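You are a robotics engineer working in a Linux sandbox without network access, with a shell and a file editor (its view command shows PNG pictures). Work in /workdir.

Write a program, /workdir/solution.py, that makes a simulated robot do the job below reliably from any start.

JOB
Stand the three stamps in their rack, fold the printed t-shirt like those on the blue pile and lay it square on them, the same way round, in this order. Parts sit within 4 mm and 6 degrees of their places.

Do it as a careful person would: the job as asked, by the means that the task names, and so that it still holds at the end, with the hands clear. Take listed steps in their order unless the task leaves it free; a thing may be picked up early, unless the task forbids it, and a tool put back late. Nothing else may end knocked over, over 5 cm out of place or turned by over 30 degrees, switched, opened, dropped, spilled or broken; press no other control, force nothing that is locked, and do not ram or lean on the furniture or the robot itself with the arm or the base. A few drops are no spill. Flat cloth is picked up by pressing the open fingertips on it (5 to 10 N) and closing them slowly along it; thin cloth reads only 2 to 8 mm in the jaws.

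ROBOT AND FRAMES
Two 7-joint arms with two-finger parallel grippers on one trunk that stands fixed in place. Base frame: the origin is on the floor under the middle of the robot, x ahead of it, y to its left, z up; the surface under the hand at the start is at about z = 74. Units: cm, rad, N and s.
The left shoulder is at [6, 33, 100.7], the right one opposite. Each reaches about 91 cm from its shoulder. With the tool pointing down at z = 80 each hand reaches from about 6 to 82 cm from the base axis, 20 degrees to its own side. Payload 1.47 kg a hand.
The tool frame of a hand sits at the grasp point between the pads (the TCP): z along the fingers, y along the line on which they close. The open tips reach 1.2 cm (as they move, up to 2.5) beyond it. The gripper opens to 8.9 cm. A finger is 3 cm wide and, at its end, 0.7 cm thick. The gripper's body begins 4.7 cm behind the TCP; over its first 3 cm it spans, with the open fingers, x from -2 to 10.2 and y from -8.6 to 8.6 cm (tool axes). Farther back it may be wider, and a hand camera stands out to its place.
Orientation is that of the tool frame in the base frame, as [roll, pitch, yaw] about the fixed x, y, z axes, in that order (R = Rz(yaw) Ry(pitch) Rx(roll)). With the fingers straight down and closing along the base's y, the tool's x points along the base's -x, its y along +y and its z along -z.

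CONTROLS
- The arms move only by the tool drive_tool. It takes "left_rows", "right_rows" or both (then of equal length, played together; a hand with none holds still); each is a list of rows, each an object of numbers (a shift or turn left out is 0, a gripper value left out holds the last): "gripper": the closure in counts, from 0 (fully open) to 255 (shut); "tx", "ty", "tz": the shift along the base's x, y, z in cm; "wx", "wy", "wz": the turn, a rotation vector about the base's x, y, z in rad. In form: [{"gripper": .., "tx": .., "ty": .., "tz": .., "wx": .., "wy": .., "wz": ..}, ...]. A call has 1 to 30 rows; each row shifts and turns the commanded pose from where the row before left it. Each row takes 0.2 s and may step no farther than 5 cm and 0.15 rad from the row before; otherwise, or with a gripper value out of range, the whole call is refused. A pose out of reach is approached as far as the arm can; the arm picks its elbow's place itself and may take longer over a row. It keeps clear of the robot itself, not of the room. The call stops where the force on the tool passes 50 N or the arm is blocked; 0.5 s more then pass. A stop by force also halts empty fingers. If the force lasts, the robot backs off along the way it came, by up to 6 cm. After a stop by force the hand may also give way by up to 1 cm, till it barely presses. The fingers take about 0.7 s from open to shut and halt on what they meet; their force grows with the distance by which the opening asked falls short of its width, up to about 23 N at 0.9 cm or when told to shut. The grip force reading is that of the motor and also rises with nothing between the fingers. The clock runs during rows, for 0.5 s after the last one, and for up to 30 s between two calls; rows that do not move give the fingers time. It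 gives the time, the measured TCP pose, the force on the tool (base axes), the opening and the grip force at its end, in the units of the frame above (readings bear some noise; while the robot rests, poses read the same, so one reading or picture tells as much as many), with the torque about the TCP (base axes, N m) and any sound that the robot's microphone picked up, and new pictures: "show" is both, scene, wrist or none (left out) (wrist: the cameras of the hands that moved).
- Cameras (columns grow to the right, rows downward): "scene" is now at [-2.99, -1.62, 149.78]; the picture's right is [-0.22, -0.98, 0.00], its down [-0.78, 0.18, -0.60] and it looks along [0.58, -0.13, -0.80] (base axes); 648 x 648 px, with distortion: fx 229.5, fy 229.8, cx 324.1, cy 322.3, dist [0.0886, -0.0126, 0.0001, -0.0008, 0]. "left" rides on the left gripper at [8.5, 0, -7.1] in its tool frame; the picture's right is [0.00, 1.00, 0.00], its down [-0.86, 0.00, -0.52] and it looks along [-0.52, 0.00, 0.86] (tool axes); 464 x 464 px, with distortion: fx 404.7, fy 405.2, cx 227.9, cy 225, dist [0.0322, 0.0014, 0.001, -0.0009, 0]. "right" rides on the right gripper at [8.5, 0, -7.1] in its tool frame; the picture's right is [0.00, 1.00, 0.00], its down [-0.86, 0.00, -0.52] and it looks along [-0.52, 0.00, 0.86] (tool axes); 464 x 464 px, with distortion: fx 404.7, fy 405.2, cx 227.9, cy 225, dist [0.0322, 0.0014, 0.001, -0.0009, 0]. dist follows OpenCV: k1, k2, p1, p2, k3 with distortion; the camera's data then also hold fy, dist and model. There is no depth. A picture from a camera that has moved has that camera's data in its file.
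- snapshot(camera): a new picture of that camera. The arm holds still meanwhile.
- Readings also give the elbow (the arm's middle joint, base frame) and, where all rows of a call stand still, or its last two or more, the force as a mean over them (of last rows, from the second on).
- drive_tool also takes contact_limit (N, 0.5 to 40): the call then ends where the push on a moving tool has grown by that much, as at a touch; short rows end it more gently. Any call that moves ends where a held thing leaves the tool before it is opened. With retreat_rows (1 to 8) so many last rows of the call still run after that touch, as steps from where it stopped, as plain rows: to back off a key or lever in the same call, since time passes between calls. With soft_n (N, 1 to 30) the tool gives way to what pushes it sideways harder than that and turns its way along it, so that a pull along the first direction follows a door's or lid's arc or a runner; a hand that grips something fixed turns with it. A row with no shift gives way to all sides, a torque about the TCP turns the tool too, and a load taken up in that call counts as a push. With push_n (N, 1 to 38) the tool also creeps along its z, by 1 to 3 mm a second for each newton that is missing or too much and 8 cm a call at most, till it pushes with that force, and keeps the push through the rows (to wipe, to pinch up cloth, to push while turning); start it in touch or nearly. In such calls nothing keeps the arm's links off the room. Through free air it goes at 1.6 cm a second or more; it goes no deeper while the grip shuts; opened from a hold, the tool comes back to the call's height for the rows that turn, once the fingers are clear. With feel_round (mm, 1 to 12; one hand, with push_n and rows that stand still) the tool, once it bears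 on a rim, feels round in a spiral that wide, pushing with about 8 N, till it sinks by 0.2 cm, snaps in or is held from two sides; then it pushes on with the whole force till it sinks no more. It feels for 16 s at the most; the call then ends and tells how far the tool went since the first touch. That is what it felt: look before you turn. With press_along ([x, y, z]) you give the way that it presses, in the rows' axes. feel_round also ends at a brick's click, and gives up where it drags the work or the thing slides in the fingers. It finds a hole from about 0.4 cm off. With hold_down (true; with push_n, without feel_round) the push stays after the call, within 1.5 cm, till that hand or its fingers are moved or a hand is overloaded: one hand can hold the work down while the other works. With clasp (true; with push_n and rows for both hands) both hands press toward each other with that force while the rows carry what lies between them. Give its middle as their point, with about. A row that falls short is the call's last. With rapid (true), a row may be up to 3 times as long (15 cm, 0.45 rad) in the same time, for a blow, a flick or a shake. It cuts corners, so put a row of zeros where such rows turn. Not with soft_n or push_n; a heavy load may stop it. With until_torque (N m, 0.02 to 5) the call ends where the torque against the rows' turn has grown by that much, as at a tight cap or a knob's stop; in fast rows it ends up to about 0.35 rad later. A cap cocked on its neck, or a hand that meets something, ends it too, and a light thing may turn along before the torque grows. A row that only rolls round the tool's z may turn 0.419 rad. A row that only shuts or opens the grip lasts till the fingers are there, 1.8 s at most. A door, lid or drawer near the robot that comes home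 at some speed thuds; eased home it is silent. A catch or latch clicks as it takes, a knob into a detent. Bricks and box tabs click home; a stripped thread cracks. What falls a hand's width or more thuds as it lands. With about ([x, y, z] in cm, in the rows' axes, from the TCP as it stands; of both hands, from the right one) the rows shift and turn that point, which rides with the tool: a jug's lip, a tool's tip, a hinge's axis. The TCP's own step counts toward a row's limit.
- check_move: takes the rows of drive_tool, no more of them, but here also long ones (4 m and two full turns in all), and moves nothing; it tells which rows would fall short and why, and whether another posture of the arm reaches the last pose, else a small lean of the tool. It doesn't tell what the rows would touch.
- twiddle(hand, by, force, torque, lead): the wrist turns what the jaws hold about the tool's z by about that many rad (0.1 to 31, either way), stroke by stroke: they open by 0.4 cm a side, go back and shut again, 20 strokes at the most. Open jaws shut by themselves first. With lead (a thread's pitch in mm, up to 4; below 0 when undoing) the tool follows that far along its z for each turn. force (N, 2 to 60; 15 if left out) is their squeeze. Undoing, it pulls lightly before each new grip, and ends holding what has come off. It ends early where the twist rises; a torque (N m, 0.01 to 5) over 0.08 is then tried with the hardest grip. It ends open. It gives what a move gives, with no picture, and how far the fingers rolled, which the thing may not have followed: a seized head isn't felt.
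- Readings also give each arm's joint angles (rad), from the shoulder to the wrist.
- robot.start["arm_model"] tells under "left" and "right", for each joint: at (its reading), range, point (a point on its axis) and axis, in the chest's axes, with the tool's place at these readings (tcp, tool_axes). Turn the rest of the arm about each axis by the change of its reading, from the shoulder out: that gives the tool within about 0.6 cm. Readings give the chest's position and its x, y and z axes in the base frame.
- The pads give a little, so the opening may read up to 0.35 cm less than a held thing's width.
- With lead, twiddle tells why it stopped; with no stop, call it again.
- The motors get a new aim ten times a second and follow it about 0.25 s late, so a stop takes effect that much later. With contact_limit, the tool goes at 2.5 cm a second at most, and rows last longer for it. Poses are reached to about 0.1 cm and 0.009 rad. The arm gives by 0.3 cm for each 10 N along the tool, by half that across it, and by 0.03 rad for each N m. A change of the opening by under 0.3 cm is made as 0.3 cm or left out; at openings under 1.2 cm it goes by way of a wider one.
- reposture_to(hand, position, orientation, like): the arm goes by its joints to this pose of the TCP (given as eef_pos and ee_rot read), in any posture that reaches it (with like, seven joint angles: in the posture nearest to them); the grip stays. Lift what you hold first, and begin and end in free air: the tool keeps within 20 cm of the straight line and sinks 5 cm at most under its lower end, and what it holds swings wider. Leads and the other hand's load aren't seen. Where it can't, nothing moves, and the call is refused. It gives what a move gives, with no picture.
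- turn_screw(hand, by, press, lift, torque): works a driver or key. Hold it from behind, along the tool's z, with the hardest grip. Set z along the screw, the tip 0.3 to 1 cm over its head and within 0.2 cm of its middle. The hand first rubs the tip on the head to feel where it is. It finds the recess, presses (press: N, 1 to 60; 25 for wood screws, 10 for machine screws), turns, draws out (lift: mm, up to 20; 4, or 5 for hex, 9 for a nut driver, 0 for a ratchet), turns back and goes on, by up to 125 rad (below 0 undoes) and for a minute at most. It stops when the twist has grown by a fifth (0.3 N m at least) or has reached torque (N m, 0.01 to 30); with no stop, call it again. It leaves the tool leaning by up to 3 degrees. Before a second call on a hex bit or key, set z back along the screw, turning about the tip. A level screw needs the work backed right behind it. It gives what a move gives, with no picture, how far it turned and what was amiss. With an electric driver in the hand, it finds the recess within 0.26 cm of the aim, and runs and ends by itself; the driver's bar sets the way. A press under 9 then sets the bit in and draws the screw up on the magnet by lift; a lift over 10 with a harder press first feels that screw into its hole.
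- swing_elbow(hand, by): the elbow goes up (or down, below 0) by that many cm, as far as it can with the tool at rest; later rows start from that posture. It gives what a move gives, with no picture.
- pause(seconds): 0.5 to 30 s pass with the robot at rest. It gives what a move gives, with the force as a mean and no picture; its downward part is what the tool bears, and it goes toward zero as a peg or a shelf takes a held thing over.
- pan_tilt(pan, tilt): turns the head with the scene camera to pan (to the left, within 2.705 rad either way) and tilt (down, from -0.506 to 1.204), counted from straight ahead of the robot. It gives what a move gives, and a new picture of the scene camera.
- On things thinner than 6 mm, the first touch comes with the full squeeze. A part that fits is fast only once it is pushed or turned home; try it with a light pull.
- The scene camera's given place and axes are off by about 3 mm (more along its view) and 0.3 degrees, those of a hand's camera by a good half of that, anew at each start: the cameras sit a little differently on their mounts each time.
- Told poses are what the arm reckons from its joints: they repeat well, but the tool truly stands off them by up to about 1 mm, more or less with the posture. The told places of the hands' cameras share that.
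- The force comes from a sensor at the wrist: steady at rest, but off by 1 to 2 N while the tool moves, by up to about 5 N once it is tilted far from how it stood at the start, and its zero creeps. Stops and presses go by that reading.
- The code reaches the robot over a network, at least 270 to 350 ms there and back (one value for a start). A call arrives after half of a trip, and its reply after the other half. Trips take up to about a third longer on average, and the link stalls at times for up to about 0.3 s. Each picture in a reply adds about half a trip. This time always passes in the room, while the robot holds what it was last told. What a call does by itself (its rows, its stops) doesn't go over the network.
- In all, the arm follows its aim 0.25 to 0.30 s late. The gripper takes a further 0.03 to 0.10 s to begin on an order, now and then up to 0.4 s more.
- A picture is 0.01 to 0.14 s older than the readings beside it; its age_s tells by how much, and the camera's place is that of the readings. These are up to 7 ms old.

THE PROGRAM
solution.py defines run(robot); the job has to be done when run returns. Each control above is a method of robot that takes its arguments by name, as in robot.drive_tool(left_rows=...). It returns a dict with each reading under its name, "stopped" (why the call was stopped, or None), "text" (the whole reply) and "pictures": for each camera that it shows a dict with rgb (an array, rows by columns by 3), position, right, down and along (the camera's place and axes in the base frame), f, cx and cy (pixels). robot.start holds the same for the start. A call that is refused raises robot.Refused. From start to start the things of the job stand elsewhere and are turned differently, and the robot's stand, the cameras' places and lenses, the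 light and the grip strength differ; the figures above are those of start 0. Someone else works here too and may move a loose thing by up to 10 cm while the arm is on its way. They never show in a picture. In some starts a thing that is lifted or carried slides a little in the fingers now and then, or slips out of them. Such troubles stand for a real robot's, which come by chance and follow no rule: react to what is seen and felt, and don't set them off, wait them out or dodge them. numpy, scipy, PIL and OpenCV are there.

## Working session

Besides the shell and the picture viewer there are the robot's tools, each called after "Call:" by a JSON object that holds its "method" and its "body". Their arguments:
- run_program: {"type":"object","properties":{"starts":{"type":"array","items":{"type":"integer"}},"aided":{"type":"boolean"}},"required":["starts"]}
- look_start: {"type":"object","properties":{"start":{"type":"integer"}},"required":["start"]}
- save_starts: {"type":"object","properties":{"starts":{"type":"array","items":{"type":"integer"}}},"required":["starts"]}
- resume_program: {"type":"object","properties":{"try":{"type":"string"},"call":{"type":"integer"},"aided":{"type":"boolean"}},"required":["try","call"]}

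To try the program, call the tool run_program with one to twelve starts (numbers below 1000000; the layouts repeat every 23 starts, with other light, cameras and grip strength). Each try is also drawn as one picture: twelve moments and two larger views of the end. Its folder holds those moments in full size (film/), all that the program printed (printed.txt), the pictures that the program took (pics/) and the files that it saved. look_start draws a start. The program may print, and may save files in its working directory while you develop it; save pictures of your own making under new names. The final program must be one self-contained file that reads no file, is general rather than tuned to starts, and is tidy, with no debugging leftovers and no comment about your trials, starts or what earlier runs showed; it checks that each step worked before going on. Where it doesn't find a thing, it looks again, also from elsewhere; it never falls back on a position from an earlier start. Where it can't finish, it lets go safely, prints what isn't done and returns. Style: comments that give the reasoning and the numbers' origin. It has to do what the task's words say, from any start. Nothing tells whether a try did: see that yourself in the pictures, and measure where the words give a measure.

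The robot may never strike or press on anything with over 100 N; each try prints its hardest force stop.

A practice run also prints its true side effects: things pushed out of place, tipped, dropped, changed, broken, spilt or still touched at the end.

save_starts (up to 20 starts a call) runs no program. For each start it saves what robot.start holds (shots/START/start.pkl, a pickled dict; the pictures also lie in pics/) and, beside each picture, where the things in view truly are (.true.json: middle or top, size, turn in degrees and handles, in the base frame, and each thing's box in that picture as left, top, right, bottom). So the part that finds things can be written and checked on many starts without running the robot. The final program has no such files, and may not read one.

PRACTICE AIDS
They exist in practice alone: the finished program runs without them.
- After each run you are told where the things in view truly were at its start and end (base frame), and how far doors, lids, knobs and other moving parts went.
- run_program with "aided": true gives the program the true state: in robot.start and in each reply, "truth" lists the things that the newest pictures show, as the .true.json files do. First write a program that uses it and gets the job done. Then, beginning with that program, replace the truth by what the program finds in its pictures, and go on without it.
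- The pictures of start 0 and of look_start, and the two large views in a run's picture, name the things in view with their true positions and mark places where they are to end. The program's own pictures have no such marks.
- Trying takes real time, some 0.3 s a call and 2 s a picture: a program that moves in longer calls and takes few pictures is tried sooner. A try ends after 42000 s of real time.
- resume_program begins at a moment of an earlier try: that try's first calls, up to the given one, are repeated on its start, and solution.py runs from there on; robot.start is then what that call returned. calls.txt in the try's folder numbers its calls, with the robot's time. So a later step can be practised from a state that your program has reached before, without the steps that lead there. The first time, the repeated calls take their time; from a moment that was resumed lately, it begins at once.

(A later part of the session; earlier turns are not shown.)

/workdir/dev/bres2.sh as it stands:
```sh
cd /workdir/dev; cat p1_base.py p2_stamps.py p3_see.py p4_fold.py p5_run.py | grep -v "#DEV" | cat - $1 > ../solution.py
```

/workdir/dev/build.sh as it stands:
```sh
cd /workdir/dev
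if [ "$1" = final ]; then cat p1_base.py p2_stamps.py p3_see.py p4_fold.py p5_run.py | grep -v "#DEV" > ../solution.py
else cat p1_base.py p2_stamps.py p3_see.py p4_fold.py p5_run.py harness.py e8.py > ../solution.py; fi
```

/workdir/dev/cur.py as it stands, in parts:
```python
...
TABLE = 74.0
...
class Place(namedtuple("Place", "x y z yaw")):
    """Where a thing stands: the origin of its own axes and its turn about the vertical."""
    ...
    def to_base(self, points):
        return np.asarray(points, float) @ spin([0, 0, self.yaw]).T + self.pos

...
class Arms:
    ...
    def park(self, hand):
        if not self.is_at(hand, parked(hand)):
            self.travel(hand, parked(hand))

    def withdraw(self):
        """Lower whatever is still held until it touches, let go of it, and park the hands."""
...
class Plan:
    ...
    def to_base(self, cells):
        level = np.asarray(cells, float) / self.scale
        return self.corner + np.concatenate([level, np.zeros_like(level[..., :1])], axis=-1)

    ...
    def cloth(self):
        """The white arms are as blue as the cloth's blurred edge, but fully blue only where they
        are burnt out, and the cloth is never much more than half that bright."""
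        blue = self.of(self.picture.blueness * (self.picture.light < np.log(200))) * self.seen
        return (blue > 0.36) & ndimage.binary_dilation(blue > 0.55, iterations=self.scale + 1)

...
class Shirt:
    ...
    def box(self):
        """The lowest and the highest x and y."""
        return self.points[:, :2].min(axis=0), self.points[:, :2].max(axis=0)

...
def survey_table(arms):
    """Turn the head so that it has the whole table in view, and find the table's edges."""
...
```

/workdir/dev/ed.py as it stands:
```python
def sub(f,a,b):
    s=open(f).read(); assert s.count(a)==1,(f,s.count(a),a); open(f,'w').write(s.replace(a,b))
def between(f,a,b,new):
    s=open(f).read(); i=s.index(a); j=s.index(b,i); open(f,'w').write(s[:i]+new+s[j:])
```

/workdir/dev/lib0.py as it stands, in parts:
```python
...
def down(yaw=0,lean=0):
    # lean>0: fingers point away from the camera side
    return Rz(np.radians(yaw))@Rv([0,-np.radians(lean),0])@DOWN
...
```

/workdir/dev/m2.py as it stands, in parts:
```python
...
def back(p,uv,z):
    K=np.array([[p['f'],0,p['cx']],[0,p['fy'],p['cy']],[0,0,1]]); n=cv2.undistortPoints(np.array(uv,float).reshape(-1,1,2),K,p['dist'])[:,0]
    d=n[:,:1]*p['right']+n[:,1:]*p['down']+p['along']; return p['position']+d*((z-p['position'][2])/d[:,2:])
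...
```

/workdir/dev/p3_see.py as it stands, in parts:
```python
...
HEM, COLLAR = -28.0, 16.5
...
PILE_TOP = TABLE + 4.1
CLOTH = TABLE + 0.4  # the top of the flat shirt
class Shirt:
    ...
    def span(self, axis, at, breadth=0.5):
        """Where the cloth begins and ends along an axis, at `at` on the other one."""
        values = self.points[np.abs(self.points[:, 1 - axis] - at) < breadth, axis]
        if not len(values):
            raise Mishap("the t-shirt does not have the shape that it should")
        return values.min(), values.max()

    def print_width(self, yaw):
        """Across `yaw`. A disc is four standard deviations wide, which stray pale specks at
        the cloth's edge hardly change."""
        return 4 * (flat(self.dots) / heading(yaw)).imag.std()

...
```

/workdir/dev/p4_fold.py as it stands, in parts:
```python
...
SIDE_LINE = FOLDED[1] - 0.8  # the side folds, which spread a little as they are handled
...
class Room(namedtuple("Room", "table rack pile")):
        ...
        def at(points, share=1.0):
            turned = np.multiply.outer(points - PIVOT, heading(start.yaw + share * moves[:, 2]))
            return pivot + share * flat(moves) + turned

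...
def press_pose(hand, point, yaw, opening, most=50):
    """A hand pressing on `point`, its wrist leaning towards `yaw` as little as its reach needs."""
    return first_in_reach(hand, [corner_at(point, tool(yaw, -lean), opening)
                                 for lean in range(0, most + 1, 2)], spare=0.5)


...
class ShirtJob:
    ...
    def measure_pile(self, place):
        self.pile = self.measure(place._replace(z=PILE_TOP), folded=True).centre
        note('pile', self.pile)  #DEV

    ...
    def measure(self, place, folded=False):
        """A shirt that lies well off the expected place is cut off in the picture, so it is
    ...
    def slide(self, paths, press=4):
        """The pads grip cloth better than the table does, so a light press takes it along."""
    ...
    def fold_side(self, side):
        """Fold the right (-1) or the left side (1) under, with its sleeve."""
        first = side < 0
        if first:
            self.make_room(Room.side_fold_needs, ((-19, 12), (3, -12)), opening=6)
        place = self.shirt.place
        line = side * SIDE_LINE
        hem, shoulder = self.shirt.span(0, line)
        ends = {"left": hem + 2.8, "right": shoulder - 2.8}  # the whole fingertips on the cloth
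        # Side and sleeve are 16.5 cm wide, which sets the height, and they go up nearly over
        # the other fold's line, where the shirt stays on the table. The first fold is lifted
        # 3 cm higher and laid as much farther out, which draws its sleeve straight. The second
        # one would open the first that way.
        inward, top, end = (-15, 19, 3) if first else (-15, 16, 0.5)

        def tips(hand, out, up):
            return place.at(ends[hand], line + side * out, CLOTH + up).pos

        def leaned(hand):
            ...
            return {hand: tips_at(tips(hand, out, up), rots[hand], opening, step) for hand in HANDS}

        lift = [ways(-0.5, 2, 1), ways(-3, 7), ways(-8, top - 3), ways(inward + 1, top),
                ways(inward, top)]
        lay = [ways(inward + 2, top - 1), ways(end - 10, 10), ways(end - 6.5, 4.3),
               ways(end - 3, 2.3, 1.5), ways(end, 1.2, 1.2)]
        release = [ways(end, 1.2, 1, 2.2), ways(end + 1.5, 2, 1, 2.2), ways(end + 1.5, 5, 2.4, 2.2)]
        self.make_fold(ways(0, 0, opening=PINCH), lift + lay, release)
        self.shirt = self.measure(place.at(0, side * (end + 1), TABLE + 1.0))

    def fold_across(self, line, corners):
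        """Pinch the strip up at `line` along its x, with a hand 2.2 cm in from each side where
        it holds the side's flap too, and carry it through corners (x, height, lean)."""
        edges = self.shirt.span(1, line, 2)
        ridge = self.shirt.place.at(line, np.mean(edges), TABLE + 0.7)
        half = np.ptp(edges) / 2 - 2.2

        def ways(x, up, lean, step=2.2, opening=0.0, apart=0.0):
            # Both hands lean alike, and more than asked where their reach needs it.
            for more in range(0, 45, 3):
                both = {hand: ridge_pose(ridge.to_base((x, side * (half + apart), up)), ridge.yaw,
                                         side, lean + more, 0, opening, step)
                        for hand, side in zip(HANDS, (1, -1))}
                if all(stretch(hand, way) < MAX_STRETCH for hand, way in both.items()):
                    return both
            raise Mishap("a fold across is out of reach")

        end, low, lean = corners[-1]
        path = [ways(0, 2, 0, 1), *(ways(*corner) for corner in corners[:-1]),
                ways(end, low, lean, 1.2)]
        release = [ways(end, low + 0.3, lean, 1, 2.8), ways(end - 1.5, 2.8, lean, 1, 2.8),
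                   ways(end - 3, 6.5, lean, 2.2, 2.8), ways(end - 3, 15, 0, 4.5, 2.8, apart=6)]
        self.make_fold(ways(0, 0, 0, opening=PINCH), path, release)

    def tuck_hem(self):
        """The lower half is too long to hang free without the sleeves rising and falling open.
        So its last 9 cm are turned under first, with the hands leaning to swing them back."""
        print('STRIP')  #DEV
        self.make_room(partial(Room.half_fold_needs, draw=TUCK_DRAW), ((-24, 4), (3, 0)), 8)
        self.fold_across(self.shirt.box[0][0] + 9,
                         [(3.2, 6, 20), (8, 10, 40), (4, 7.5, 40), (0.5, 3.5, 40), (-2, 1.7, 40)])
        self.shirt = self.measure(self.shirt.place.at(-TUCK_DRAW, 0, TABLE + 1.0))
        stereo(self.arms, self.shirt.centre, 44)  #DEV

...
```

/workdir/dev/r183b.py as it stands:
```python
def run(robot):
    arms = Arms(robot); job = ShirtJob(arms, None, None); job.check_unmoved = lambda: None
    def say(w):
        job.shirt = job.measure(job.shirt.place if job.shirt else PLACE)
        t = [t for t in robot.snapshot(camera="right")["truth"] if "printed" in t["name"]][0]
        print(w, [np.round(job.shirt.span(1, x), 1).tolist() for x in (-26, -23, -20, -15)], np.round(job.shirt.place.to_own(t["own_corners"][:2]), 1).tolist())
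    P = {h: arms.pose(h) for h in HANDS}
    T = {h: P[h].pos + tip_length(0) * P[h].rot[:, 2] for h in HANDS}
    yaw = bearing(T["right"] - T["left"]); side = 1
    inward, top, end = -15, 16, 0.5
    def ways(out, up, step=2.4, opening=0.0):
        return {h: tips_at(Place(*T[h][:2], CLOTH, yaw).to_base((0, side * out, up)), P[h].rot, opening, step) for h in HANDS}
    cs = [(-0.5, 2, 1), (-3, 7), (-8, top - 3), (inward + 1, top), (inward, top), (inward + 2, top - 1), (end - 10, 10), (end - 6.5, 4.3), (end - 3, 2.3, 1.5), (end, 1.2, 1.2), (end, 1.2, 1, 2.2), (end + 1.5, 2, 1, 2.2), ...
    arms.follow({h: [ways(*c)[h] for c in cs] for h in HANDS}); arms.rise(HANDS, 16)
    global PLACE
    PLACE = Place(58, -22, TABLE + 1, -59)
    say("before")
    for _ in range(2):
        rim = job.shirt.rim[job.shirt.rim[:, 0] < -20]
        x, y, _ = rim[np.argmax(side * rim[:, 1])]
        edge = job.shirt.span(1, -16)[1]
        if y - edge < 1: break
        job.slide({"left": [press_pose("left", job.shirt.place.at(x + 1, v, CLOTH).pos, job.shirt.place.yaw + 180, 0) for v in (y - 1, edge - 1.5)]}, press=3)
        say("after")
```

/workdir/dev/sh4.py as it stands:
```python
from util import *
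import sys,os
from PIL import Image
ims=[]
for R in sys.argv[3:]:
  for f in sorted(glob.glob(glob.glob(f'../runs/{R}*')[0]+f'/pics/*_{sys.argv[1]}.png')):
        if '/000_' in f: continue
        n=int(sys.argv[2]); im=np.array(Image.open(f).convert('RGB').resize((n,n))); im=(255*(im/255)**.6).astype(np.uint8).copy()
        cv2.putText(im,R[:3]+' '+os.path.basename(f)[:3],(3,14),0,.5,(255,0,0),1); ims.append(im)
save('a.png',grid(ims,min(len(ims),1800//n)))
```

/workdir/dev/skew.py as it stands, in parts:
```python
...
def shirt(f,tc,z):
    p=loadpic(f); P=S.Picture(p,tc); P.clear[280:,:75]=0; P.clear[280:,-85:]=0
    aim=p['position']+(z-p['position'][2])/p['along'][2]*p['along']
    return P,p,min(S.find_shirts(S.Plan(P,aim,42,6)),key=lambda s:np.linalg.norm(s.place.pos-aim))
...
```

View /workdir/dev/a.png

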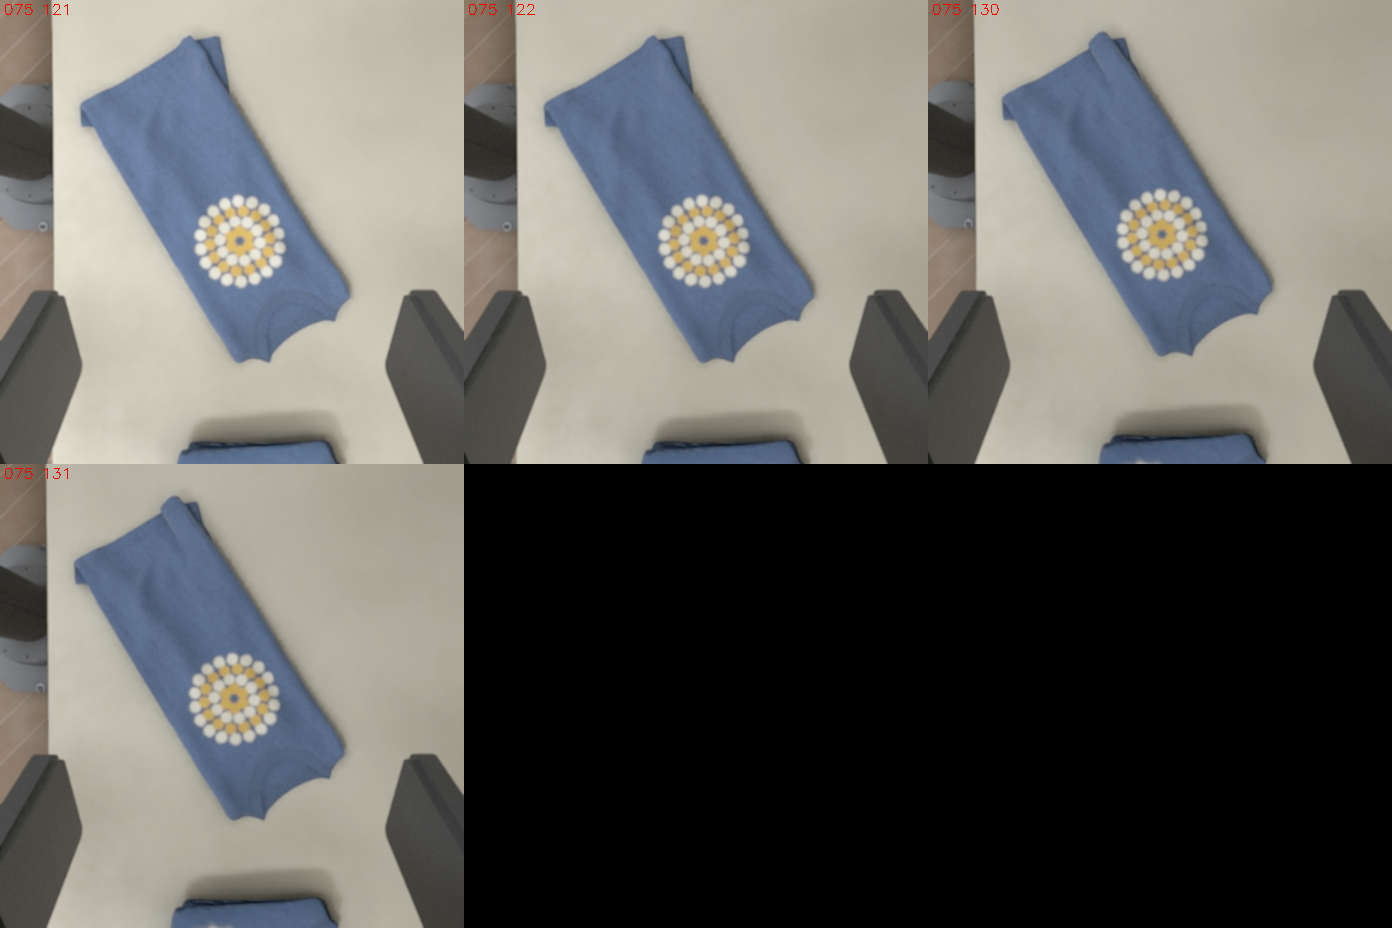

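```bash
cd /workdir/dev; python - <<'E'
from ed import *
sub('p4_fold.py','''        line = side * SIDE_LINE
        hem, shoulder = self.shirt.span(0, line)
        ends = {"left": hem + 2.8, "right": shoulder - 2.8}  # the whole fingertips on the cloth
''','''        hem, shoulder = self.shirt.span(0, side * SIDE_LINE)
        # The pinches are 2.8 cm in, so that the whole fingertips are on the cloth. The one at the
        # hem leaves 8 cm of the side, as less may be too light to hang down.
        hem_line = np.clip(self.shirt.edge(side, hem + 2.8) - 7.9, SIDE_LINE - 1.2, SIDE_LINE)
        pinches = {"left": place.at(hem + 2.8, side * hem_line, CLOTH),
                   "right": place.at(shoulder - 2.8, side * SIDE_LINE, CLOTH)}
''')
sub('p4_fold.py','''            return place.at(ends[hand], line + side * out, CLOTH + up).pos
''','''            return pinches[hand].to_base((0, side * out, up))
''')
sub('p4_fold.py','''        self.shirt = self.measure(place.at(0, side * (end + 1), TABLE + 1.0))
''','''        self.shirt = self.measure(place.at(0, side * (end + 1), TABLE + 1.0))
        self.push_corner_in(side)

    def push_corner_in(self, side):
        """A corner of the hem that did not hang down now lies beside the fold. The shut fingers
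        press on it and slide it under, 1.5 cm too far as it springs back."""
        for _ in range(2):
            place, hem = self.shirt.place, self.shirt.rim[self.shirt.rim[:, 0] < HEM + 7]
            x, y, _ = max(hem, key=lambda point: side * point[1], default=(0, 0, 0))
            fold = self.shirt.edge(side, HEM + 12)
            if side * y < fold + 1.3:  # a fold that runs askew makes up to 1 cm
                return
            self.slide({"left": [press_pose("left", place.at(x + 1, side * out, CLOTH).pos,
                                            place.yaw + 180, 0)
                                 for out in (side * y - 1, fold - 1.5)]}, press=3)
            self.shirt = self.measure(place)
''')
sub('p3_see.py','''    def print_width(self, yaw):''','''    def edge(self, side, x):
        """How far the cloth reaches to its left (`side` 1) or right (-1) at `x`."""
        return max(side * y for y in self.span(1, x))

    def print_width(self, yaw):''')
s=open('r183b.py').read()
i=s.index('    for _ in range(2):')
open('r183c.py','w').write(s[:i]+'''    job.table = survey_table(arms); job.rack = Place(62.2, 27, 74, 106); job.measure_pile(Place(57, -58.6, PILE_TOP, 0)); del job.check_unmoved
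    job.push_corner_in(1); say("after")
    job.run(); arms.withdraw()
''')
E
sh bres2.sh r183c.py
```

```text
(no output)
```

Call:
{"method": "resume_program", "body": {"try": "071_start183", "call": 84, "aided": true}}

```text
start 183: the program ran to its end; ended at 490 s after 102 calls; force stops 0; side effects: none; picture: runs/076_start183/film.png
truly, at the start (base frame, cm): stamp rack middle [62.8, 26.8, 75.0], turned -74.0 degrees; carved stamp middle [60.0, 6.9, 76.3], turned 127.0 degrees; carved stamp middle [51.1, 5.1, 76.3], turned -57.0 degrees; carved stamp middle [41.7, 3.8, 76.3], turned 88.0 degrees; printed t-shirt middle [60.1, -20.0, 74.2], its own corners (two of the hem, then the upper outer ends) [[37.0, -3.3, 74.2], [37.0, -36.6, 74.2], [71.6, -45.2, 74.3], [71.6, 5.2, 74.3]], the middle of its top edge [80.4, -20.0, 74.2], 100% lying open
truly, at the end (base frame, cm): stamp rack middle [62.2, 27.0, 75.0], turned -74.0 degrees; carved stamp middle [68.3, 28.6, 77.3], turned 105.0 degrees; carved stamp middle [56.3, 25.3, 77.3], turned -74.0 degrees; carved stamp middle [62.3, 27.0, 77.3], turned 106.0 degrees; printed t-shirt middle [60.3, -59.5, 79.4], its own corners (two of the hem, then the upper outer ends) [[67.8, -51.4, 79.4], [67.8, -65.5, 79.1], [65.8, -56.9, 78.7], [65.5, -63.0, 79.3]], the middle of its top edge [72.3, -60.3, 78.3], 29% lying open
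before [[-9.6, 12.1], [-9.0, 11.4], [-9.1, 10.5], [-9.1, 9.3]] [[-25.9, 12.2, -0.8], [-26.4, -7.5, -0.8]]
after [[-9.5, 9.6], [-8.8, 9.0], [-8.9, 9.1], [-9.0, 9.3]] [[-26.2, 9.7, -0.8], [-26.4, -7.3, -0.9]]
The t-shirt lies on the pile, with its edges up to 1.5 cm and its size 1.1 cm beyond the pile's, and its print 1.2 cm off theirs.
```

```bash
cd /workdir/dev; python sh4.py right 360 076
```

```text
(no output)
```

View /workdir/dev/a.png

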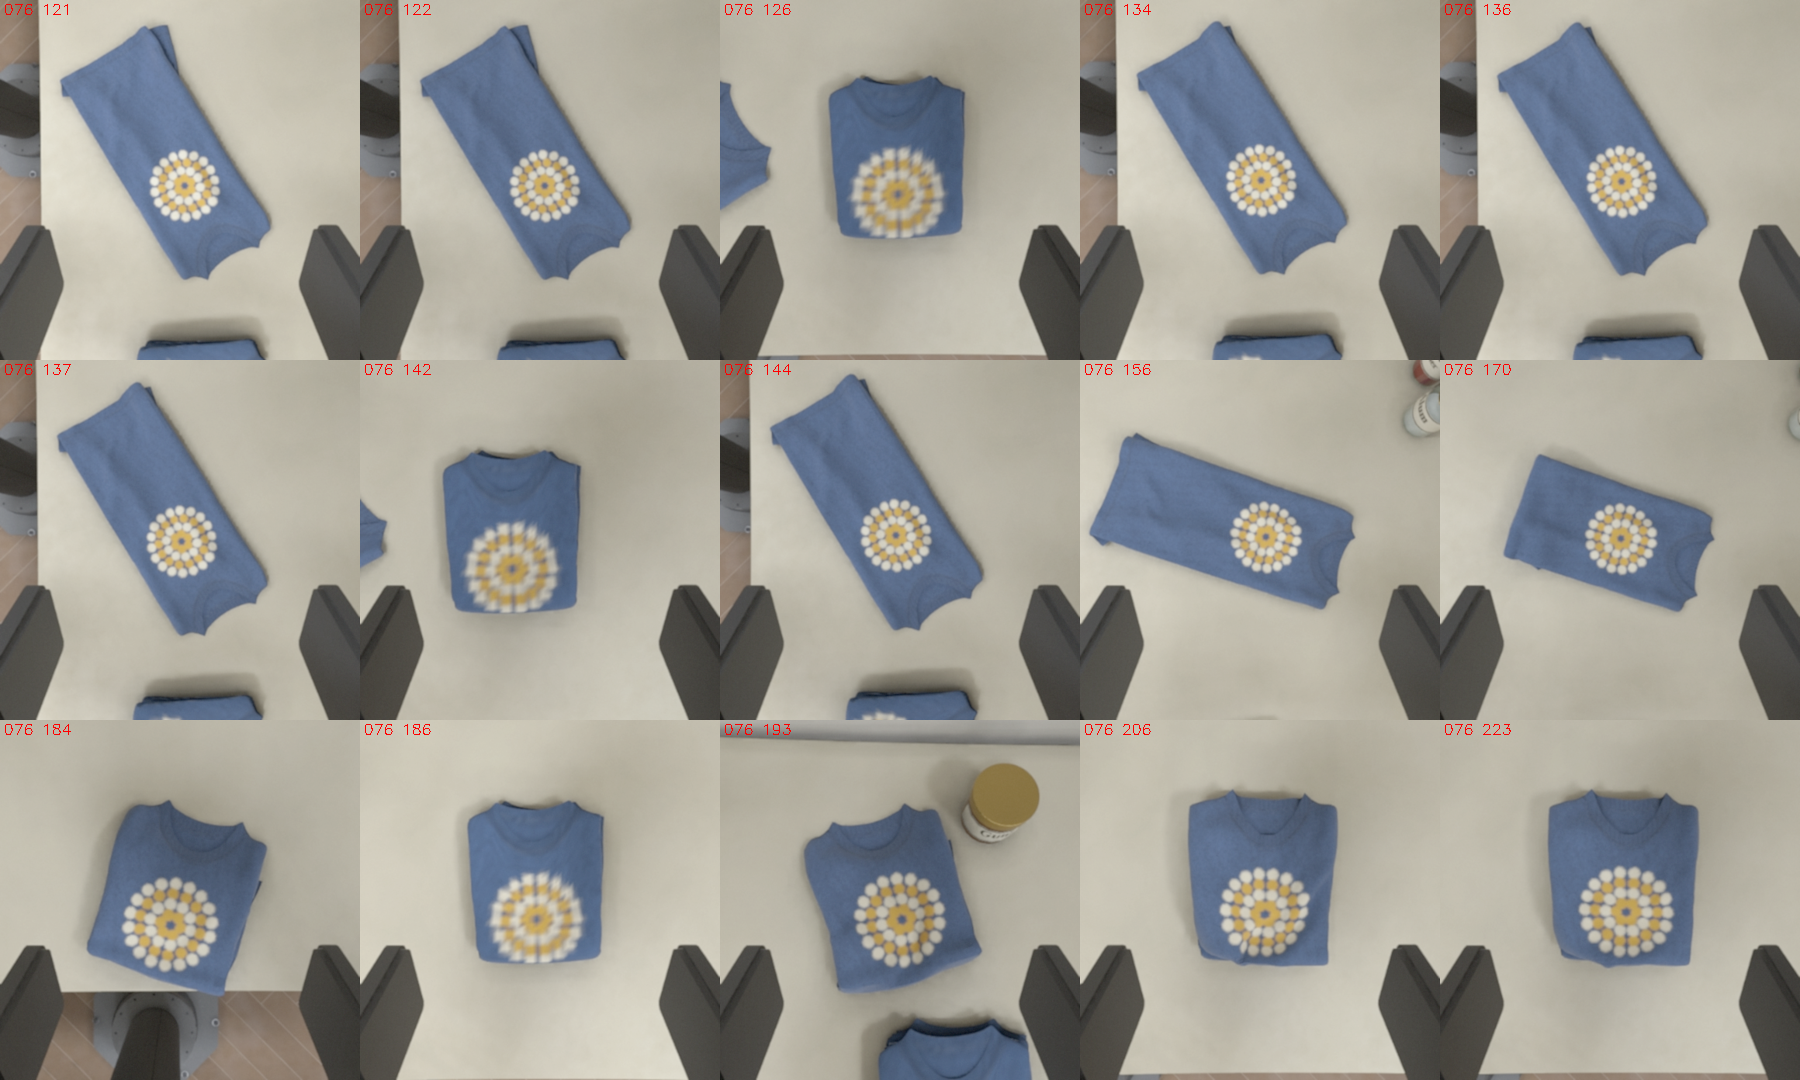

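```bash
cd /workdir/dev; python - <<'E'
from ed import *
between('p4_fold.py','        self.push_corner_in(side)\n','    def fold_across(','\n')
sub('p4_fold.py','''    def tuck_hem(self):''','''    def push_corners_in(self):
        """A corner of the hem that stood out from the pinch, instead of hanging down, now lies
        beside its fold. The shut fingers press on it and slide it under."""
        for side in (-1, 1, -1, 1):
            place, hem = self.shirt.place, self.shirt.box[0][0]
            corner = self.shirt.rim[self.shirt.rim[:, 0] < hem + 6] * (1, side, 1)
            x, tip, _ = corner[corner[:, 1].argmax()]
            fold = self.shirt.edge(side, hem + 12)
            if tip > fold + 1.3:  # a fold that merely runs askew makes up to 1 cm
                self.arms.park("right")
                # They go 1.5 cm beyond the fold, as the cloth springs back.
                self.slide({"left": [press_pose("left", place.at(x + 1, side * y, CLOTH).pos,
                                                place.yaw + 180, 0)
                                     for y in (tip - 1, fold - 1.5)]}, press=3)
                self.shirt = self.measure(place)

    def tuck_hem(self):''')
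sub('p4_fold.py','''((-24, 4), (3, 0)), 8)
''','''((-24, 4), (3, 0)), 8)
        self.push_corners_in()
''')
s=open('r183c.py').read().replace('    job.push_corner_in(1); say("after")\n',''); open('r183c.py','w').write(s)
E
sh bres2.sh r183c.py
```

```text
(no output)
```

Call:
{"method": "resume_program", "body": {"try": "071_start183", "call": 84, "aided": true}}

```text
start 183: the program ran to its end; ended at 506 s after 105 calls; force stops 0; side effects: none; picture: runs/077_start183/film.png
truly, at the start (base frame, cm): stamp rack middle [62.8, 26.8, 75.0], turned -74.0 degrees; carved stamp middle [60.0, 6.9, 76.3], turned 127.0 degrees; carved stamp middle [51.1, 5.1, 76.3], turned -57.0 degrees; carved stamp middle [41.7, 3.8, 76.3], turned 88.0 degrees; printed t-shirt middle [60.1, -20.0, 74.2], its own corners (two of the hem, then the upper outer ends) [[37.0, -3.3, 74.2], [37.0, -36.6, 74.2], [71.6, -45.2, 74.3], [71.6, 5.2, 74.3]], the middle of its top edge [80.4, -20.0, 74.2], 100% lying open
truly, at the end (base frame, cm): stamp rack middle [62.2, 27.0, 75.0], turned -74.0 degrees; carved stamp middle [68.3, 28.6, 77.3], turned 105.0 degrees; carved stamp middle [56.3, 25.3, 77.3], turned -74.0 degrees; carved stamp middle [62.3, 27.0, 77.3], turned 106.0 degrees; printed t-shirt middle [60.8, -59.5, 79.4], its own corners (two of the hem, then the upper outer ends) [[68.4, -52.3, 79.4], [67.7, -64.4, 79.1], [66.5, -56.4, 78.8], [66.0, -63.4, 79.8]], the middle of its top edge [71.9, -60.9, 77.1], 29% lying open
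before [[-9.7, 12.0], [-8.9, 11.4], [-9.1, 10.5], [-9.1, 9.3]] [[-25.9, 12.2, -0.8], [-26.4, -7.5, -0.8]]
The t-shirt lies on the pile, with its edges up to 2.0 cm and its size 1.2 cm beyond the pile's, and its print 1.3 cm off theirs.
```

```bash
cd /workdir/dev; python sh4.py right 255 077; sh build.sh final; cd ..; diff solution.py dev/solution_v071.py; awk 'length>100' solution.py | wc -l; cp solution.py dev/solution_v078.py
```

```text
1064,1067d1063
<     def edge(self, side, x):
<         """How far the cloth reaches to its left (`side` 1) or right (-1) at `x`."""
<         return max(side * y for y in self.span(1, x))
< 
1494,1499c1490,1492
<         hem, shoulder = self.shirt.span(0, side * SIDE_LINE)
<         # The pinches are 2.8 cm in, so that the whole fingertips are on the cloth. The one at the
<         # hem leaves 8 cm of the side, as less may be too light to hang down.
<         hem_line = np.clip(self.shirt.edge(side, hem + 2.8) - 7.9, SIDE_LINE - 1.2, SIDE_LINE)
<         pinches = {"left": place.at(hem + 2.8, side * hem_line, CLOTH),
<                    "right": place.at(shoulder - 2.8, side * SIDE_LINE, CLOTH)}
---
>         line = side * SIDE_LINE
>         hem, shoulder = self.shirt.span(0, line)
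>         ends = {"left": hem + 2.8, "right": shoulder - 2.8}  # the whole fingertips on the cloth
1507c1500
<             return pinches[hand].to_base((0, side * out, up))
---
>             return place.at(ends[hand], line + side * out, CLOTH + up).pos
1555,1570d1547
<     def push_corners_in(self):
<         """A corner of the hem that stood out from the pinch, instead of hanging down, now lies
<         beside its fold. The shut fingers press on it and slide it under."""
<         for side in (-1, 1, -1, 1):
<             place, hem = self.shirt.place, self.shirt.box[0][0]
<             corner = self.shirt.rim[self.shirt.rim[:, 0] < hem + 6] * (1, side, 1)
<             x, tip, _ = corner[corner[:, 1].argmax()]
<             fold = self.shirt.edge(side, hem + 12)
<             if tip > fold + 1.3:  # a fold that merely runs askew makes up to 1 cm
<                 self.arms.park("right")
<                 # They go 1.5 cm beyond the fold, as the cloth springs back.
<                 self.slide({"left": [press_pose("left", place.at(x + 1, side * y, CLOTH).pos,
<                                                 place.yaw + 180, 0)
<                                      for y in (tip - 1, fold - 1.5)]}, press=3)
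<                 self.shirt = self.measure(place)
< 
1575d1551
<         self.push_corners_in()
0
```

View /workdir/dev/a.png

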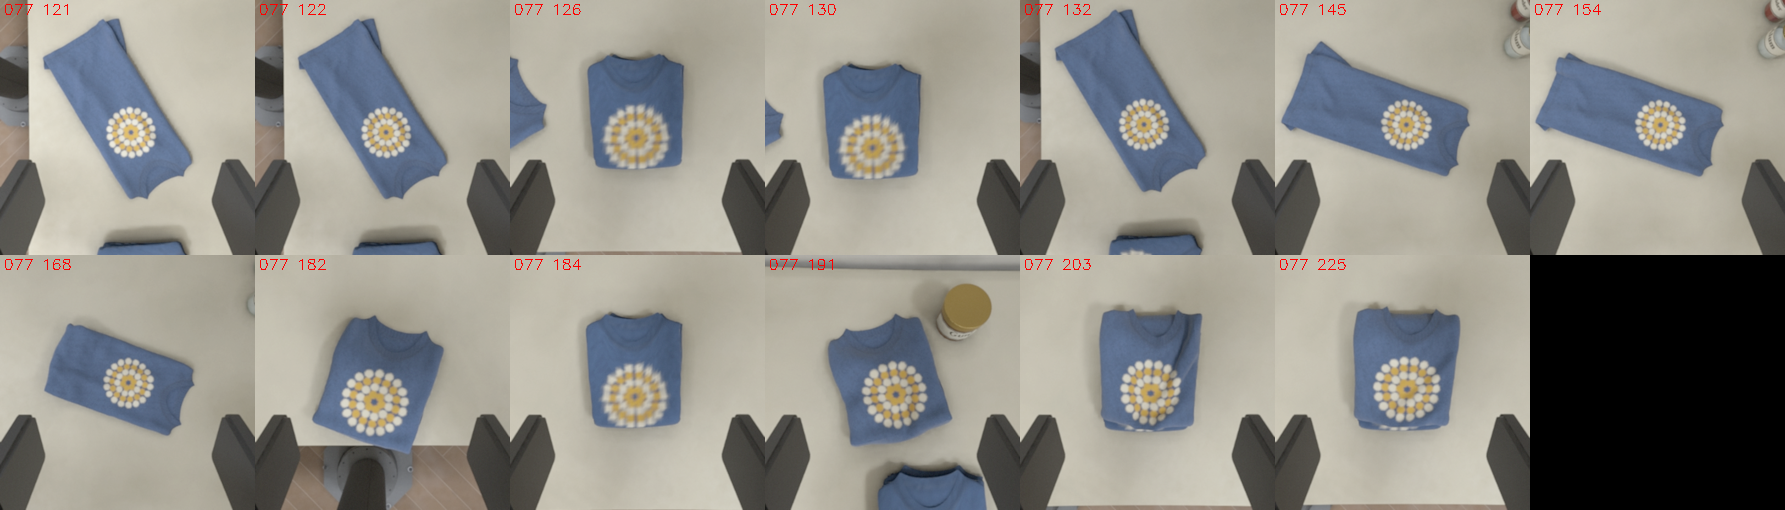

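Call:
{"method": "run_program", "body": {"starts": [194,195,196,197,198,199,200,201,202,203,204,206]}}

```text
start 194: the program ran to its end; ended at 530 s after 200 calls; force stops 0; side effects: none; picture: runs/078_start194/film.png
truly, at the start (base frame, cm): stamp rack middle [59.4, 32.5, 75.0], turned 93.0 degrees; carved stamp middle [55.1, 8.2, 76.3], turned -180.0 degrees; carved stamp middle [63.7, 22.2, 76.3], turned -40.0 degrees; carved stamp middle [44.8, 16.0, 76.3], turned -17.0 degrees; printed t-shirt middle [60.1, -15.0, 74.2], its own corners (two of the hem, then the upper outer ends) [[37.0, 1.7, 74.2], [37.0, -31.6, 74.2], [71.6, -40.2, 74.3], [71.6, 10.2, 74.3]], the middle of its top edge [80.4, -15.0, 74.2], 100% lying open
truly, at the end (base frame, cm): stamp rack middle [58.9, 32.9, 75.0], turned 93.0 degrees; carved stamp middle [59.0, 32.9, 77.3], turned -87.0 degrees; carved stamp middle [65.2, 33.1, 77.3], turned -88.0 degrees; carved stamp middle [52.8, 32.6, 77.3], turned 94.0 degrees; printed t-shirt middle [48.3, -53.3, 79.2], its own corners (two of the hem, then the upper outer ends) [[53.5, -51.2, 79.2], [57.3, -56.4, 79.0], [53.8, -51.8, 79.4], [53.2, -58.5, 79.7]], the middle of its top edge [59.9, -52.2, 78.3], 28% lying open; folded blue t-shirt middle [50.3, -52.8, 77.1], turned -85.0 degrees; folded blue t-shirt middle [51.6, -53.3, 75.0], turned -88.0 degrees
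The three stamps stand in their rack.
The t-shirt lies on the pile, with its edges up to 0.5 cm and its size -0.0 cm beyond the pile's, and its print 1.2 cm off theirs.

start 195: the program ran to its end; ended at 528 s after 189 calls; force stops 0; side effects: none; picture: runs/078_start195/film.png
truly, at the start (base frame, cm): stamp rack middle [74.0, 19.0, 75.0], turned 53.0 degrees; carved stamp middle [49.0, -3.5, 76.3], turned -133.0 degrees; carved stamp middle [57.9, 0.8, 76.3], turned 102.0 degrees; carved stamp middle [68.4, -9.0, 76.3], turned 162.0 degrees; printed t-shirt middle [70.1, -30.0, 74.2], its own corners (two of the hem, then the upper outer ends) [[47.0, -13.3, 74.2], [47.0, -46.6, 74.2], [81.6, -55.2, 74.3], [81.6, -4.8, 74.3]], the middle of its top edge [90.4, -30.0, 74.2], 100% lying open
truly, at the end (base frame, cm): stamp rack middle [73.5, 18.9, 75.0], turned 54.0 degrees; carved stamp middle [73.6, 18.9, 77.3], turned -126.0 degrees; carved stamp middle [78.6, 15.2, 77.3], turned 54.0 degrees; carved stamp middle [68.6, 22.6, 77.3], turned -127.0 degrees; printed t-shirt middle [70.1, -68.5, 79.3], its own corners (two of the hem, then the upper outer ends) [[76.8, -64.8, 79.6], [77.7, -72.3, 79.1], [76.8, -69.6, 78.7], [75.6, -72.4, 80.1]], the middle of its top edge [81.8, -69.2, 77.5], 28% lying open
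The three stamps stand in their rack.
The t-shirt lies on the pile, with its edges up to 1.4 cm and its size 0.8 cm beyond the pile's, and its print 0.5 cm off theirs.

start 196: the program ran to its end; ended at 557 s after 206 calls; force stops 0; side effects: none; picture: runs/078_start196/film.png
truly, at the start (base frame, cm): stamp rack middle [60.7, 19.5, 75.0], turned -86.0 degrees; carved stamp middle [54.4, -5.2, 76.3], turned 171.0 degrees; carved stamp middle [57.5, 3.8, 76.3], turned -52.0 degrees; carved stamp middle [65.1, 4.8, 76.3], turned 38.0 degrees; printed t-shirt middle [70.1, -30.0, 74.2], its own corners (two of the hem, then the upper outer ends) [[47.0, -13.3, 74.2], [47.0, -46.6, 74.2], [81.6, -55.2, 74.3], [81.6, -4.8, 74.3]], the middle of its top edge [90.4, -30.0, 74.2], 100% lying open
truly, at the end (base frame, cm): stamp rack middle [59.8, 19.9, 75.0], turned -86.0 degrees; carved stamp middle [53.7, 19.4, 77.3], turned -86.0 degrees; carved stamp middle [66.0, 20.3, 77.3], turned -87.0 degrees; carved stamp middle [59.9, 19.9, 77.3], turned 94.0 degrees; printed t-shirt middle [68.4, -69.1, 79.3], its own corners (two of the hem, then the upper outer ends) [[71.8, -65.7, 79.5], [75.5, -72.9, 79.7], [73.9, -66.0, 79.0], [73.5, -73.5, 79.8]], the middle of its top edge [79.5, -69.7, 78.1], 28% lying open
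The three stamps stand in their rack.
The t-shirt lies on the pile, with its edges up to 0.8 cm and its size 0.4 cm beyond the pile's, and its print 0.4 cm off theirs.

start 197: the program ran to its end; ended at 464 s after 166 calls; force stops 0; side effects: none; picture: runs/078_start197/film.png
truly, at the start (base frame, cm): stamp rack middle [67.7, 10.6, 75.0], turned -88.0 degrees; carved stamp middle [59.9, 20.1, 76.3], turned -46.0 degrees; carved stamp middle [45.5, -6.5, 76.3], turned 19.0 degrees; carved stamp middle [58.3, -0.7, 76.3], turned -76.0 degrees; printed t-shirt middle [60.1, -30.0, 74.2], its own corners (two of the hem, then the upper outer ends) [[37.0, -13.3, 74.2], [37.0, -46.6, 74.2], [71.6, -55.2, 74.3], [71.6, -4.8, 74.3]], the middle of its top edge [80.4, -30.0, 74.2], 100% lying open
truly, at the end (base frame, cm): stamp rack middle [67.3, 10.6, 75.0], turned -88.0 degrees; carved stamp middle [73.5, 10.8, 77.3], turned -88.0 degrees; carved stamp middle [61.1, 10.3, 77.3], turned 94.0 degrees; carved stamp middle [67.4, 10.6, 77.3], turned -88.0 degrees; printed t-shirt middle [50.7, -71.8, 79.3], its own corners (two of the hem, then the upper outer ends) [[53.3, -69.1, 79.1], [59.6, -70.5, 79.0], [53.8, -67.0, 79.5], [57.1, -74.8, 79.6]], the middle of its top edge [60.7, -65.7, 78.3], 28% lying open
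The three stamps stand in their rack.
The t-shirt lies on the pile, with its edges up to 0.4 cm and its size 0.1 cm beyond the pile's, and its print 1.0 cm off theirs.

start 198: the program ran to its end; ended at 590 s after 219 calls; force stops 0; side effects: none; picture: runs/078_start198/film.png
truly, at the start (base frame, cm): stamp rack middle [62.9, 20.0, 75.0], turned 112.0 degrees; carved stamp middle [47.5, 8.0, 76.3], turned -3.0 degrees; carved stamp middle [64.9, -4.1, 76.3], turned 113.0 degrees; carved stamp middle [54.3, -3.6, 76.3], turned 10.0 degrees; printed t-shirt middle [70.1, -30.0, 74.2], its own corners (two of the hem, then the upper outer ends) [[47.0, -13.3, 74.2], [47.0, -46.6, 74.2], [81.6, -55.2, 74.3], [81.6, -4.8, 74.3]], the middle of its top edge [90.4, -30.0, 74.2], 100% lying open
truly, at the end (base frame, cm): stamp rack middle [62.1, 20.2, 75.0], turned 112.0 degrees; carved stamp middle [62.2, 20.2, 77.3], turned -68.0 degrees; carved stamp middle [67.9, 22.5, 77.3], turned 111.0 degrees; carved stamp middle [56.4, 17.9, 77.3], turned 113.0 degrees; printed t-shirt middle [59.4, -68.0, 79.2], its own corners (two of the hem, then the upper outer ends) [[67.4, -63.1, 79.0], [68.4, -71.9, 79.1], [64.8, -65.3, 78.6], [65.3, -71.2, 79.4]], the middle of its top edge [70.7, -67.5, 78.3], 29% lying open
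The three stamps stand in their rack.
The t-shirt lies on the pile, with its edges up to 1.1 cm and its size 1.4 cm beyond the pile's, and its print 0.9 cm off theirs.

start 199: the program ran to its end; ended at 455 s after 159 calls; force stops 0; side effects: none; picture: runs/078_start199/film.png
truly, at the start (base frame, cm): stamp rack middle [61.3, 36.8, 75.0], turned -164.0 degrees; carved stamp middle [40.1, 34.1, 76.3], turned -171.0 degrees; carved stamp middle [52.4, 12.5, 76.3], turned -74.0 degrees; carved stamp middle [33.6, 12.1, 76.3], turned -55.0 degrees; printed t-shirt middle [55.1, -10.0, 74.2], its own corners (two of the hem, then the upper outer ends) [[32.0, 6.7, 74.2], [32.0, -26.6, 74.2], [66.6, -35.2, 74.3], [66.6, 15.2, 74.3]], the middle of its top edge [75.4, -10.0, 74.2], 100% lying open
truly, at the end (base frame, cm): stamp rack middle [60.8, 37.3, 75.0], turned -164.0 degrees; carved stamp middle [60.8, 37.3, 77.3], turned -165.0 degrees; carved stamp middle [59.2, 43.3, 77.3], turned 15.0 degrees; carved stamp middle [62.6, 31.3, 77.3], turned 16.0 degrees; printed t-shirt middle [43.0, -49.9, 79.4], its own corners (two of the hem, then the upper outer ends) [[48.7, -45.4, 79.1], [52.2, -49.5, 78.9], [48.5, -45.7, 79.3], [47.2, -53.6, 79.5]], the middle of its top edge [53.7, -46.3, 78.3], 27% lying open; folded blue t-shirt middle [44.6, -49.4, 77.1], turned -74.0 degrees; folded blue t-shirt middle [45.9, -49.3, 75.0], turned -77.0 degrees
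The three stamps stand in their rack.
The t-shirt lies on the pile, with its edges up to 0.7 cm and its size 0.4 cm beyond the pile's, and its print 1.2 cm off theirs.

start 200: the program ran to its end; ended at 455 s after 164 calls; force stops 0; side effects: none; picture: runs/078_start200/film.png
truly, at the start (base frame, cm): stamp rack middle [68.9, 18.3, 75.0], turned 54.0 degrees; carved stamp middle [49.3, 23.2, 76.3], turned 99.0 degrees; carved stamp middle [41.3, 29.0, 76.3], turned 113.0 degrees; carved stamp middle [42.4, 15.2, 76.3], turned -172.0 degrees; printed t-shirt middle [60.1, -20.0, 74.2], its own corners (two of the hem, then the upper outer ends) [[37.0, -3.3, 74.2], [37.0, -36.6, 74.2], [71.6, -45.2, 74.3], [71.6, 5.2, 74.3]], the middle of its top edge [80.4, -20.0, 74.2], 100% lying open
truly, at the end (base frame, cm): stamp rack middle [68.5, 18.3, 75.0], turned 54.0 degrees; carved stamp middle [73.6, 14.7, 77.3], turned 55.0 degrees; carved stamp middle [68.6, 18.2, 77.3], turned 54.0 degrees; carved stamp middle [63.5, 21.9, 77.3], turned -126.0 degrees; printed t-shirt middle [47.9, -60.9, 79.3], its own corners (two of the hem, then the upper outer ends) [[53.6, -56.6, 79.1], [55.4, -61.3, 79.1], [53.5, -57.3, 79.1], [53.9, -64.1, 79.6]], the middle of its top edge [59.3, -57.1, 78.5], 29% lying open; folded blue t-shirt middle [50.1, -60.8, 77.1], turned -74.0 degrees
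The three stamps stand in their rack.
The t-shirt lies on the pile, with its edges up to 1.0 cm and its size 0.6 cm beyond the pile's, and its print 1.0 cm off theirs.

start 201: the program ran to its end; ended at 480 s after 174 calls; force stops 0; side effects: none; picture: runs/078_start201/film.png
truly, at the start (base frame, cm): stamp rack middle [64.4, 28.6, 75.0], turned -5.0 degrees; carved stamp middle [55.9, 32.5, 76.3], turned -2.0 degrees; carved stamp middle [42.4, 20.5, 76.3], turned 58.0 degrees; carved stamp middle [54.0, 17.4, 76.3], turned 122.0 degrees; printed t-shirt middle [65.1, -10.0, 74.2], its own corners (two of the hem, then the upper outer ends) [[42.0, 6.7, 74.2], [42.0, -26.6, 74.2], [76.6, -35.2, 74.3], [76.6, 15.2, 74.3]], the middle of its top edge [85.4, -10.0, 74.2], 100% lying open
truly, at the end (base frame, cm): stamp rack middle [64.0, 28.4, 75.0], turned -6.0 degrees; carved stamp middle [64.7, 34.6, 77.3], turned -7.0 degrees; carved stamp middle [64.0, 28.5, 77.3], turned -6.0 degrees; carved stamp middle [63.4, 22.2, 77.3], turned 175.0 degrees; printed t-shirt middle [55.4, -46.9, 79.2], its own corners (two of the hem, then the upper outer ends) [[61.1, -41.1, 79.4], [64.5, -49.2, 79.0], [59.8, -42.4, 78.9], [59.1, -50.4, 79.4]], the middle of its top edge [66.8, -44.4, 78.3], 29% lying open; folded blue t-shirt middle [56.6, -46.6, 77.1], turned -79.0 degrees
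The three stamps stand in their rack.
The t-shirt lies on the pile, with its edges up to 0.3 cm and its size 0.3 cm beyond the pile's, and its print 0.8 cm off theirs.

start 202: the program ran to its end; ended at 466 s after 164 calls; force stops 0; side effects: none; picture: runs/078_start202/film.png
truly, at the start (base frame, cm): stamp rack middle [69.3, 17.2, 75.0], turned -102.0 degrees; carved stamp middle [47.3, 26.8, 76.3], turned 33.0 degrees; carved stamp middle [50.7, -2.2, 76.3], turned -55.0 degrees; carved stamp middle [41.4, 2.5, 76.3], turned -160.0 degrees; printed t-shirt middle [60.1, -25.0, 74.2], its own corners (two of the hem, then the upper outer ends) [[37.0, -8.3, 74.2], [37.0, -41.6, 74.2], [71.6, -50.2, 74.3], [71.6, 0.2, 74.3]], the middle of its top edge [80.4, -25.0, 74.2], 100% lying open
truly, at the end (base frame, cm): stamp rack middle [68.8, 17.7, 75.0], turned -103.0 degrees; carved stamp middle [62.9, 19.0, 77.3], turned 77.0 degrees; carved stamp middle [74.9, 16.2, 77.3], turned -103.0 degrees; carved stamp middle [68.9, 17.6, 77.3], turned -103.0 degrees; printed t-shirt middle [55.7, -64.4, 79.3], its own corners (two of the hem, then the upper outer ends) [[62.7, -62.9, 79.0], [62.4, -67.1, 79.1], [61.6, -62.6, 79.2], [59.7, -70.2, 79.6]], the middle of its top edge [67.6, -67.1, 78.3], 29% lying open
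The three stamps stand in their rack.
The t-shirt lies on the pile, with its edges up to 0.5 cm and its size 0.3 cm beyond the pile's, and its print 0.6 cm off theirs.

start 203: the program ran to its end; ended at 506 s after 189 calls; force stops 0; side effects: none; picture: runs/078_start203/film.png
truly, at the start (base frame, cm): stamp rack middle [60.5, 28.7, 75.0], turned 131.0 degrees; carved stamp middle [49.3, 2.3, 76.3], turned 140.0 degrees; carved stamp middle [71.6, 10.0, 76.3], turned -158.0 degrees; carved stamp middle [67.9, -2.6, 76.3], turned 103.0 degrees; printed t-shirt middle [70.1, -25.0, 74.2], its own corners (two of the hem, then the upper outer ends) [[47.0, -8.3, 74.2], [47.0, -41.6, 74.2], [81.6, -50.2, 74.3], [81.6, 0.2, 74.3]], the middle of its top edge [90.4, -25.0, 74.2], 100% lying open
truly, at the end (base frame, cm): stamp rack middle [60.1, 28.6, 75.0], turned 130.0 degrees; carved stamp middle [60.2, 28.6, 77.3], turned 130.0 degrees; carved stamp middle [55.4, 24.6, 77.3], turned 131.0 degrees; carved stamp middle [64.9, 32.6, 77.3], turned 130.0 degrees; printed t-shirt middle [67.3, -65.5, 79.3], its own corners (two of the hem, then the upper outer ends) [[71.8, -64.6, 79.1], [75.1, -70.1, 79.0], [73.0, -63.2, 79.0], [70.7, -71.3, 79.6]], the middle of its top edge [78.7, -68.0, 78.3], 28% lying open
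The three stamps stand in their rack.
The t-shirt lies on the pile, with its edges up to 0.5 cm and its size -0.1 cm beyond the pile's, and its print 0.8 cm off theirs.

start 204: the program ran to its end; ended at 446 s after 164 calls; force stops 0; side effects: none; picture: runs/078_start204/film.png
truly, at the start (base frame, cm): stamp rack middle [65.5, 32.0, 75.0], turned 27.0 degrees; carved stamp middle [38.5, 33.8, 76.3], turned 22.0 degrees; carved stamp middle [53.2, 17.2, 76.3], turned -131.0 degrees; carved stamp middle [42.7, 10.9, 76.3], turned -99.0 degrees; printed t-shirt middle [60.1, -10.0, 74.2], its own corners (two of the hem, then the upper outer ends) [[37.0, 6.7, 74.2], [37.0, -26.6, 74.2], [71.6, -35.2, 74.3], [71.6, 15.2, 74.3]], the middle of its top edge [80.4, -10.0, 74.2], 100% lying open
truly, at the end (base frame, cm): stamp rack middle [64.8, 32.0, 75.0], turned 28.0 degrees; carved stamp middle [62.0, 37.5, 77.3], turned 26.0 degrees; carved stamp middle [64.9, 32.0, 77.3], turned -153.0 degrees; carved stamp middle [67.8, 26.5, 77.3], turned -152.0 degrees; printed t-shirt middle [61.3, -48.6, 79.3], its own corners (two of the hem, then the upper outer ends) [[69.9, -47.3, 79.1], [68.3, -54.5, 78.8], [67.4, -47.4, 78.8], [64.8, -54.7, 79.6]], the middle of its top edge [72.5, -51.6, 78.3], 29% lying open
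The three stamps stand in their rack.
The t-shirt lies on the pile, with its edges up to 0.9 cm and its size 0.4 cm beyond the pile's, and its print 0.7 cm off theirs.

start 206: the program ran to its end; ended at 540 s after 195 calls; force stops 0; side effects: none; picture: runs/078_start206/film.png
truly, at the start (base frame, cm): stamp rack middle [62.8, 26.8, 75.0], turned -74.0 degrees; carved stamp middle [60.0, 6.9, 76.3], turned 127.0 degrees; carved stamp middle [51.1, 5.1, 76.3], turned -57.0 degrees; carved stamp middle [41.7, 3.8, 76.3], turned 88.0 degrees; printed t-shirt middle [60.1, -20.0, 74.2], its own corners (two of the hem, then the upper outer ends) [[37.0, -3.3, 74.2], [37.0, -36.6, 74.2], [71.6, -45.2, 74.3], [71.6, 5.2, 74.3]], the middle of its top edge [80.4, -20.0, 74.2], 100% lying open
truly, at the end (base frame, cm): stamp rack middle [62.4, 26.8, 75.0], turned -74.0 degrees; carved stamp middle [68.5, 28.5, 77.3], turned 106.0 degrees; carved stamp middle [56.6, 25.1, 77.3], turned -74.0 degrees; carved stamp middle [62.5, 26.8, 77.3], turned 106.0 degrees; printed t-shirt middle [60.8, -58.1, 79.3], its own corners (two of the hem, then the upper outer ends) [[68.6, -53.9, 79.0], [70.1, -59.9, 79.1], [65.4, -53.4, 79.0], [64.3, -62.9, 79.4]], the middle of its top edge [72.0, -57.6, 78.3], 27% lying open
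The three stamps stand in their rack.
The t-shirt lies on the pile, with its edges up to 0.6 cm and its size 0.1 cm beyond the pile's, and its print 0.6 cm off theirs.
```

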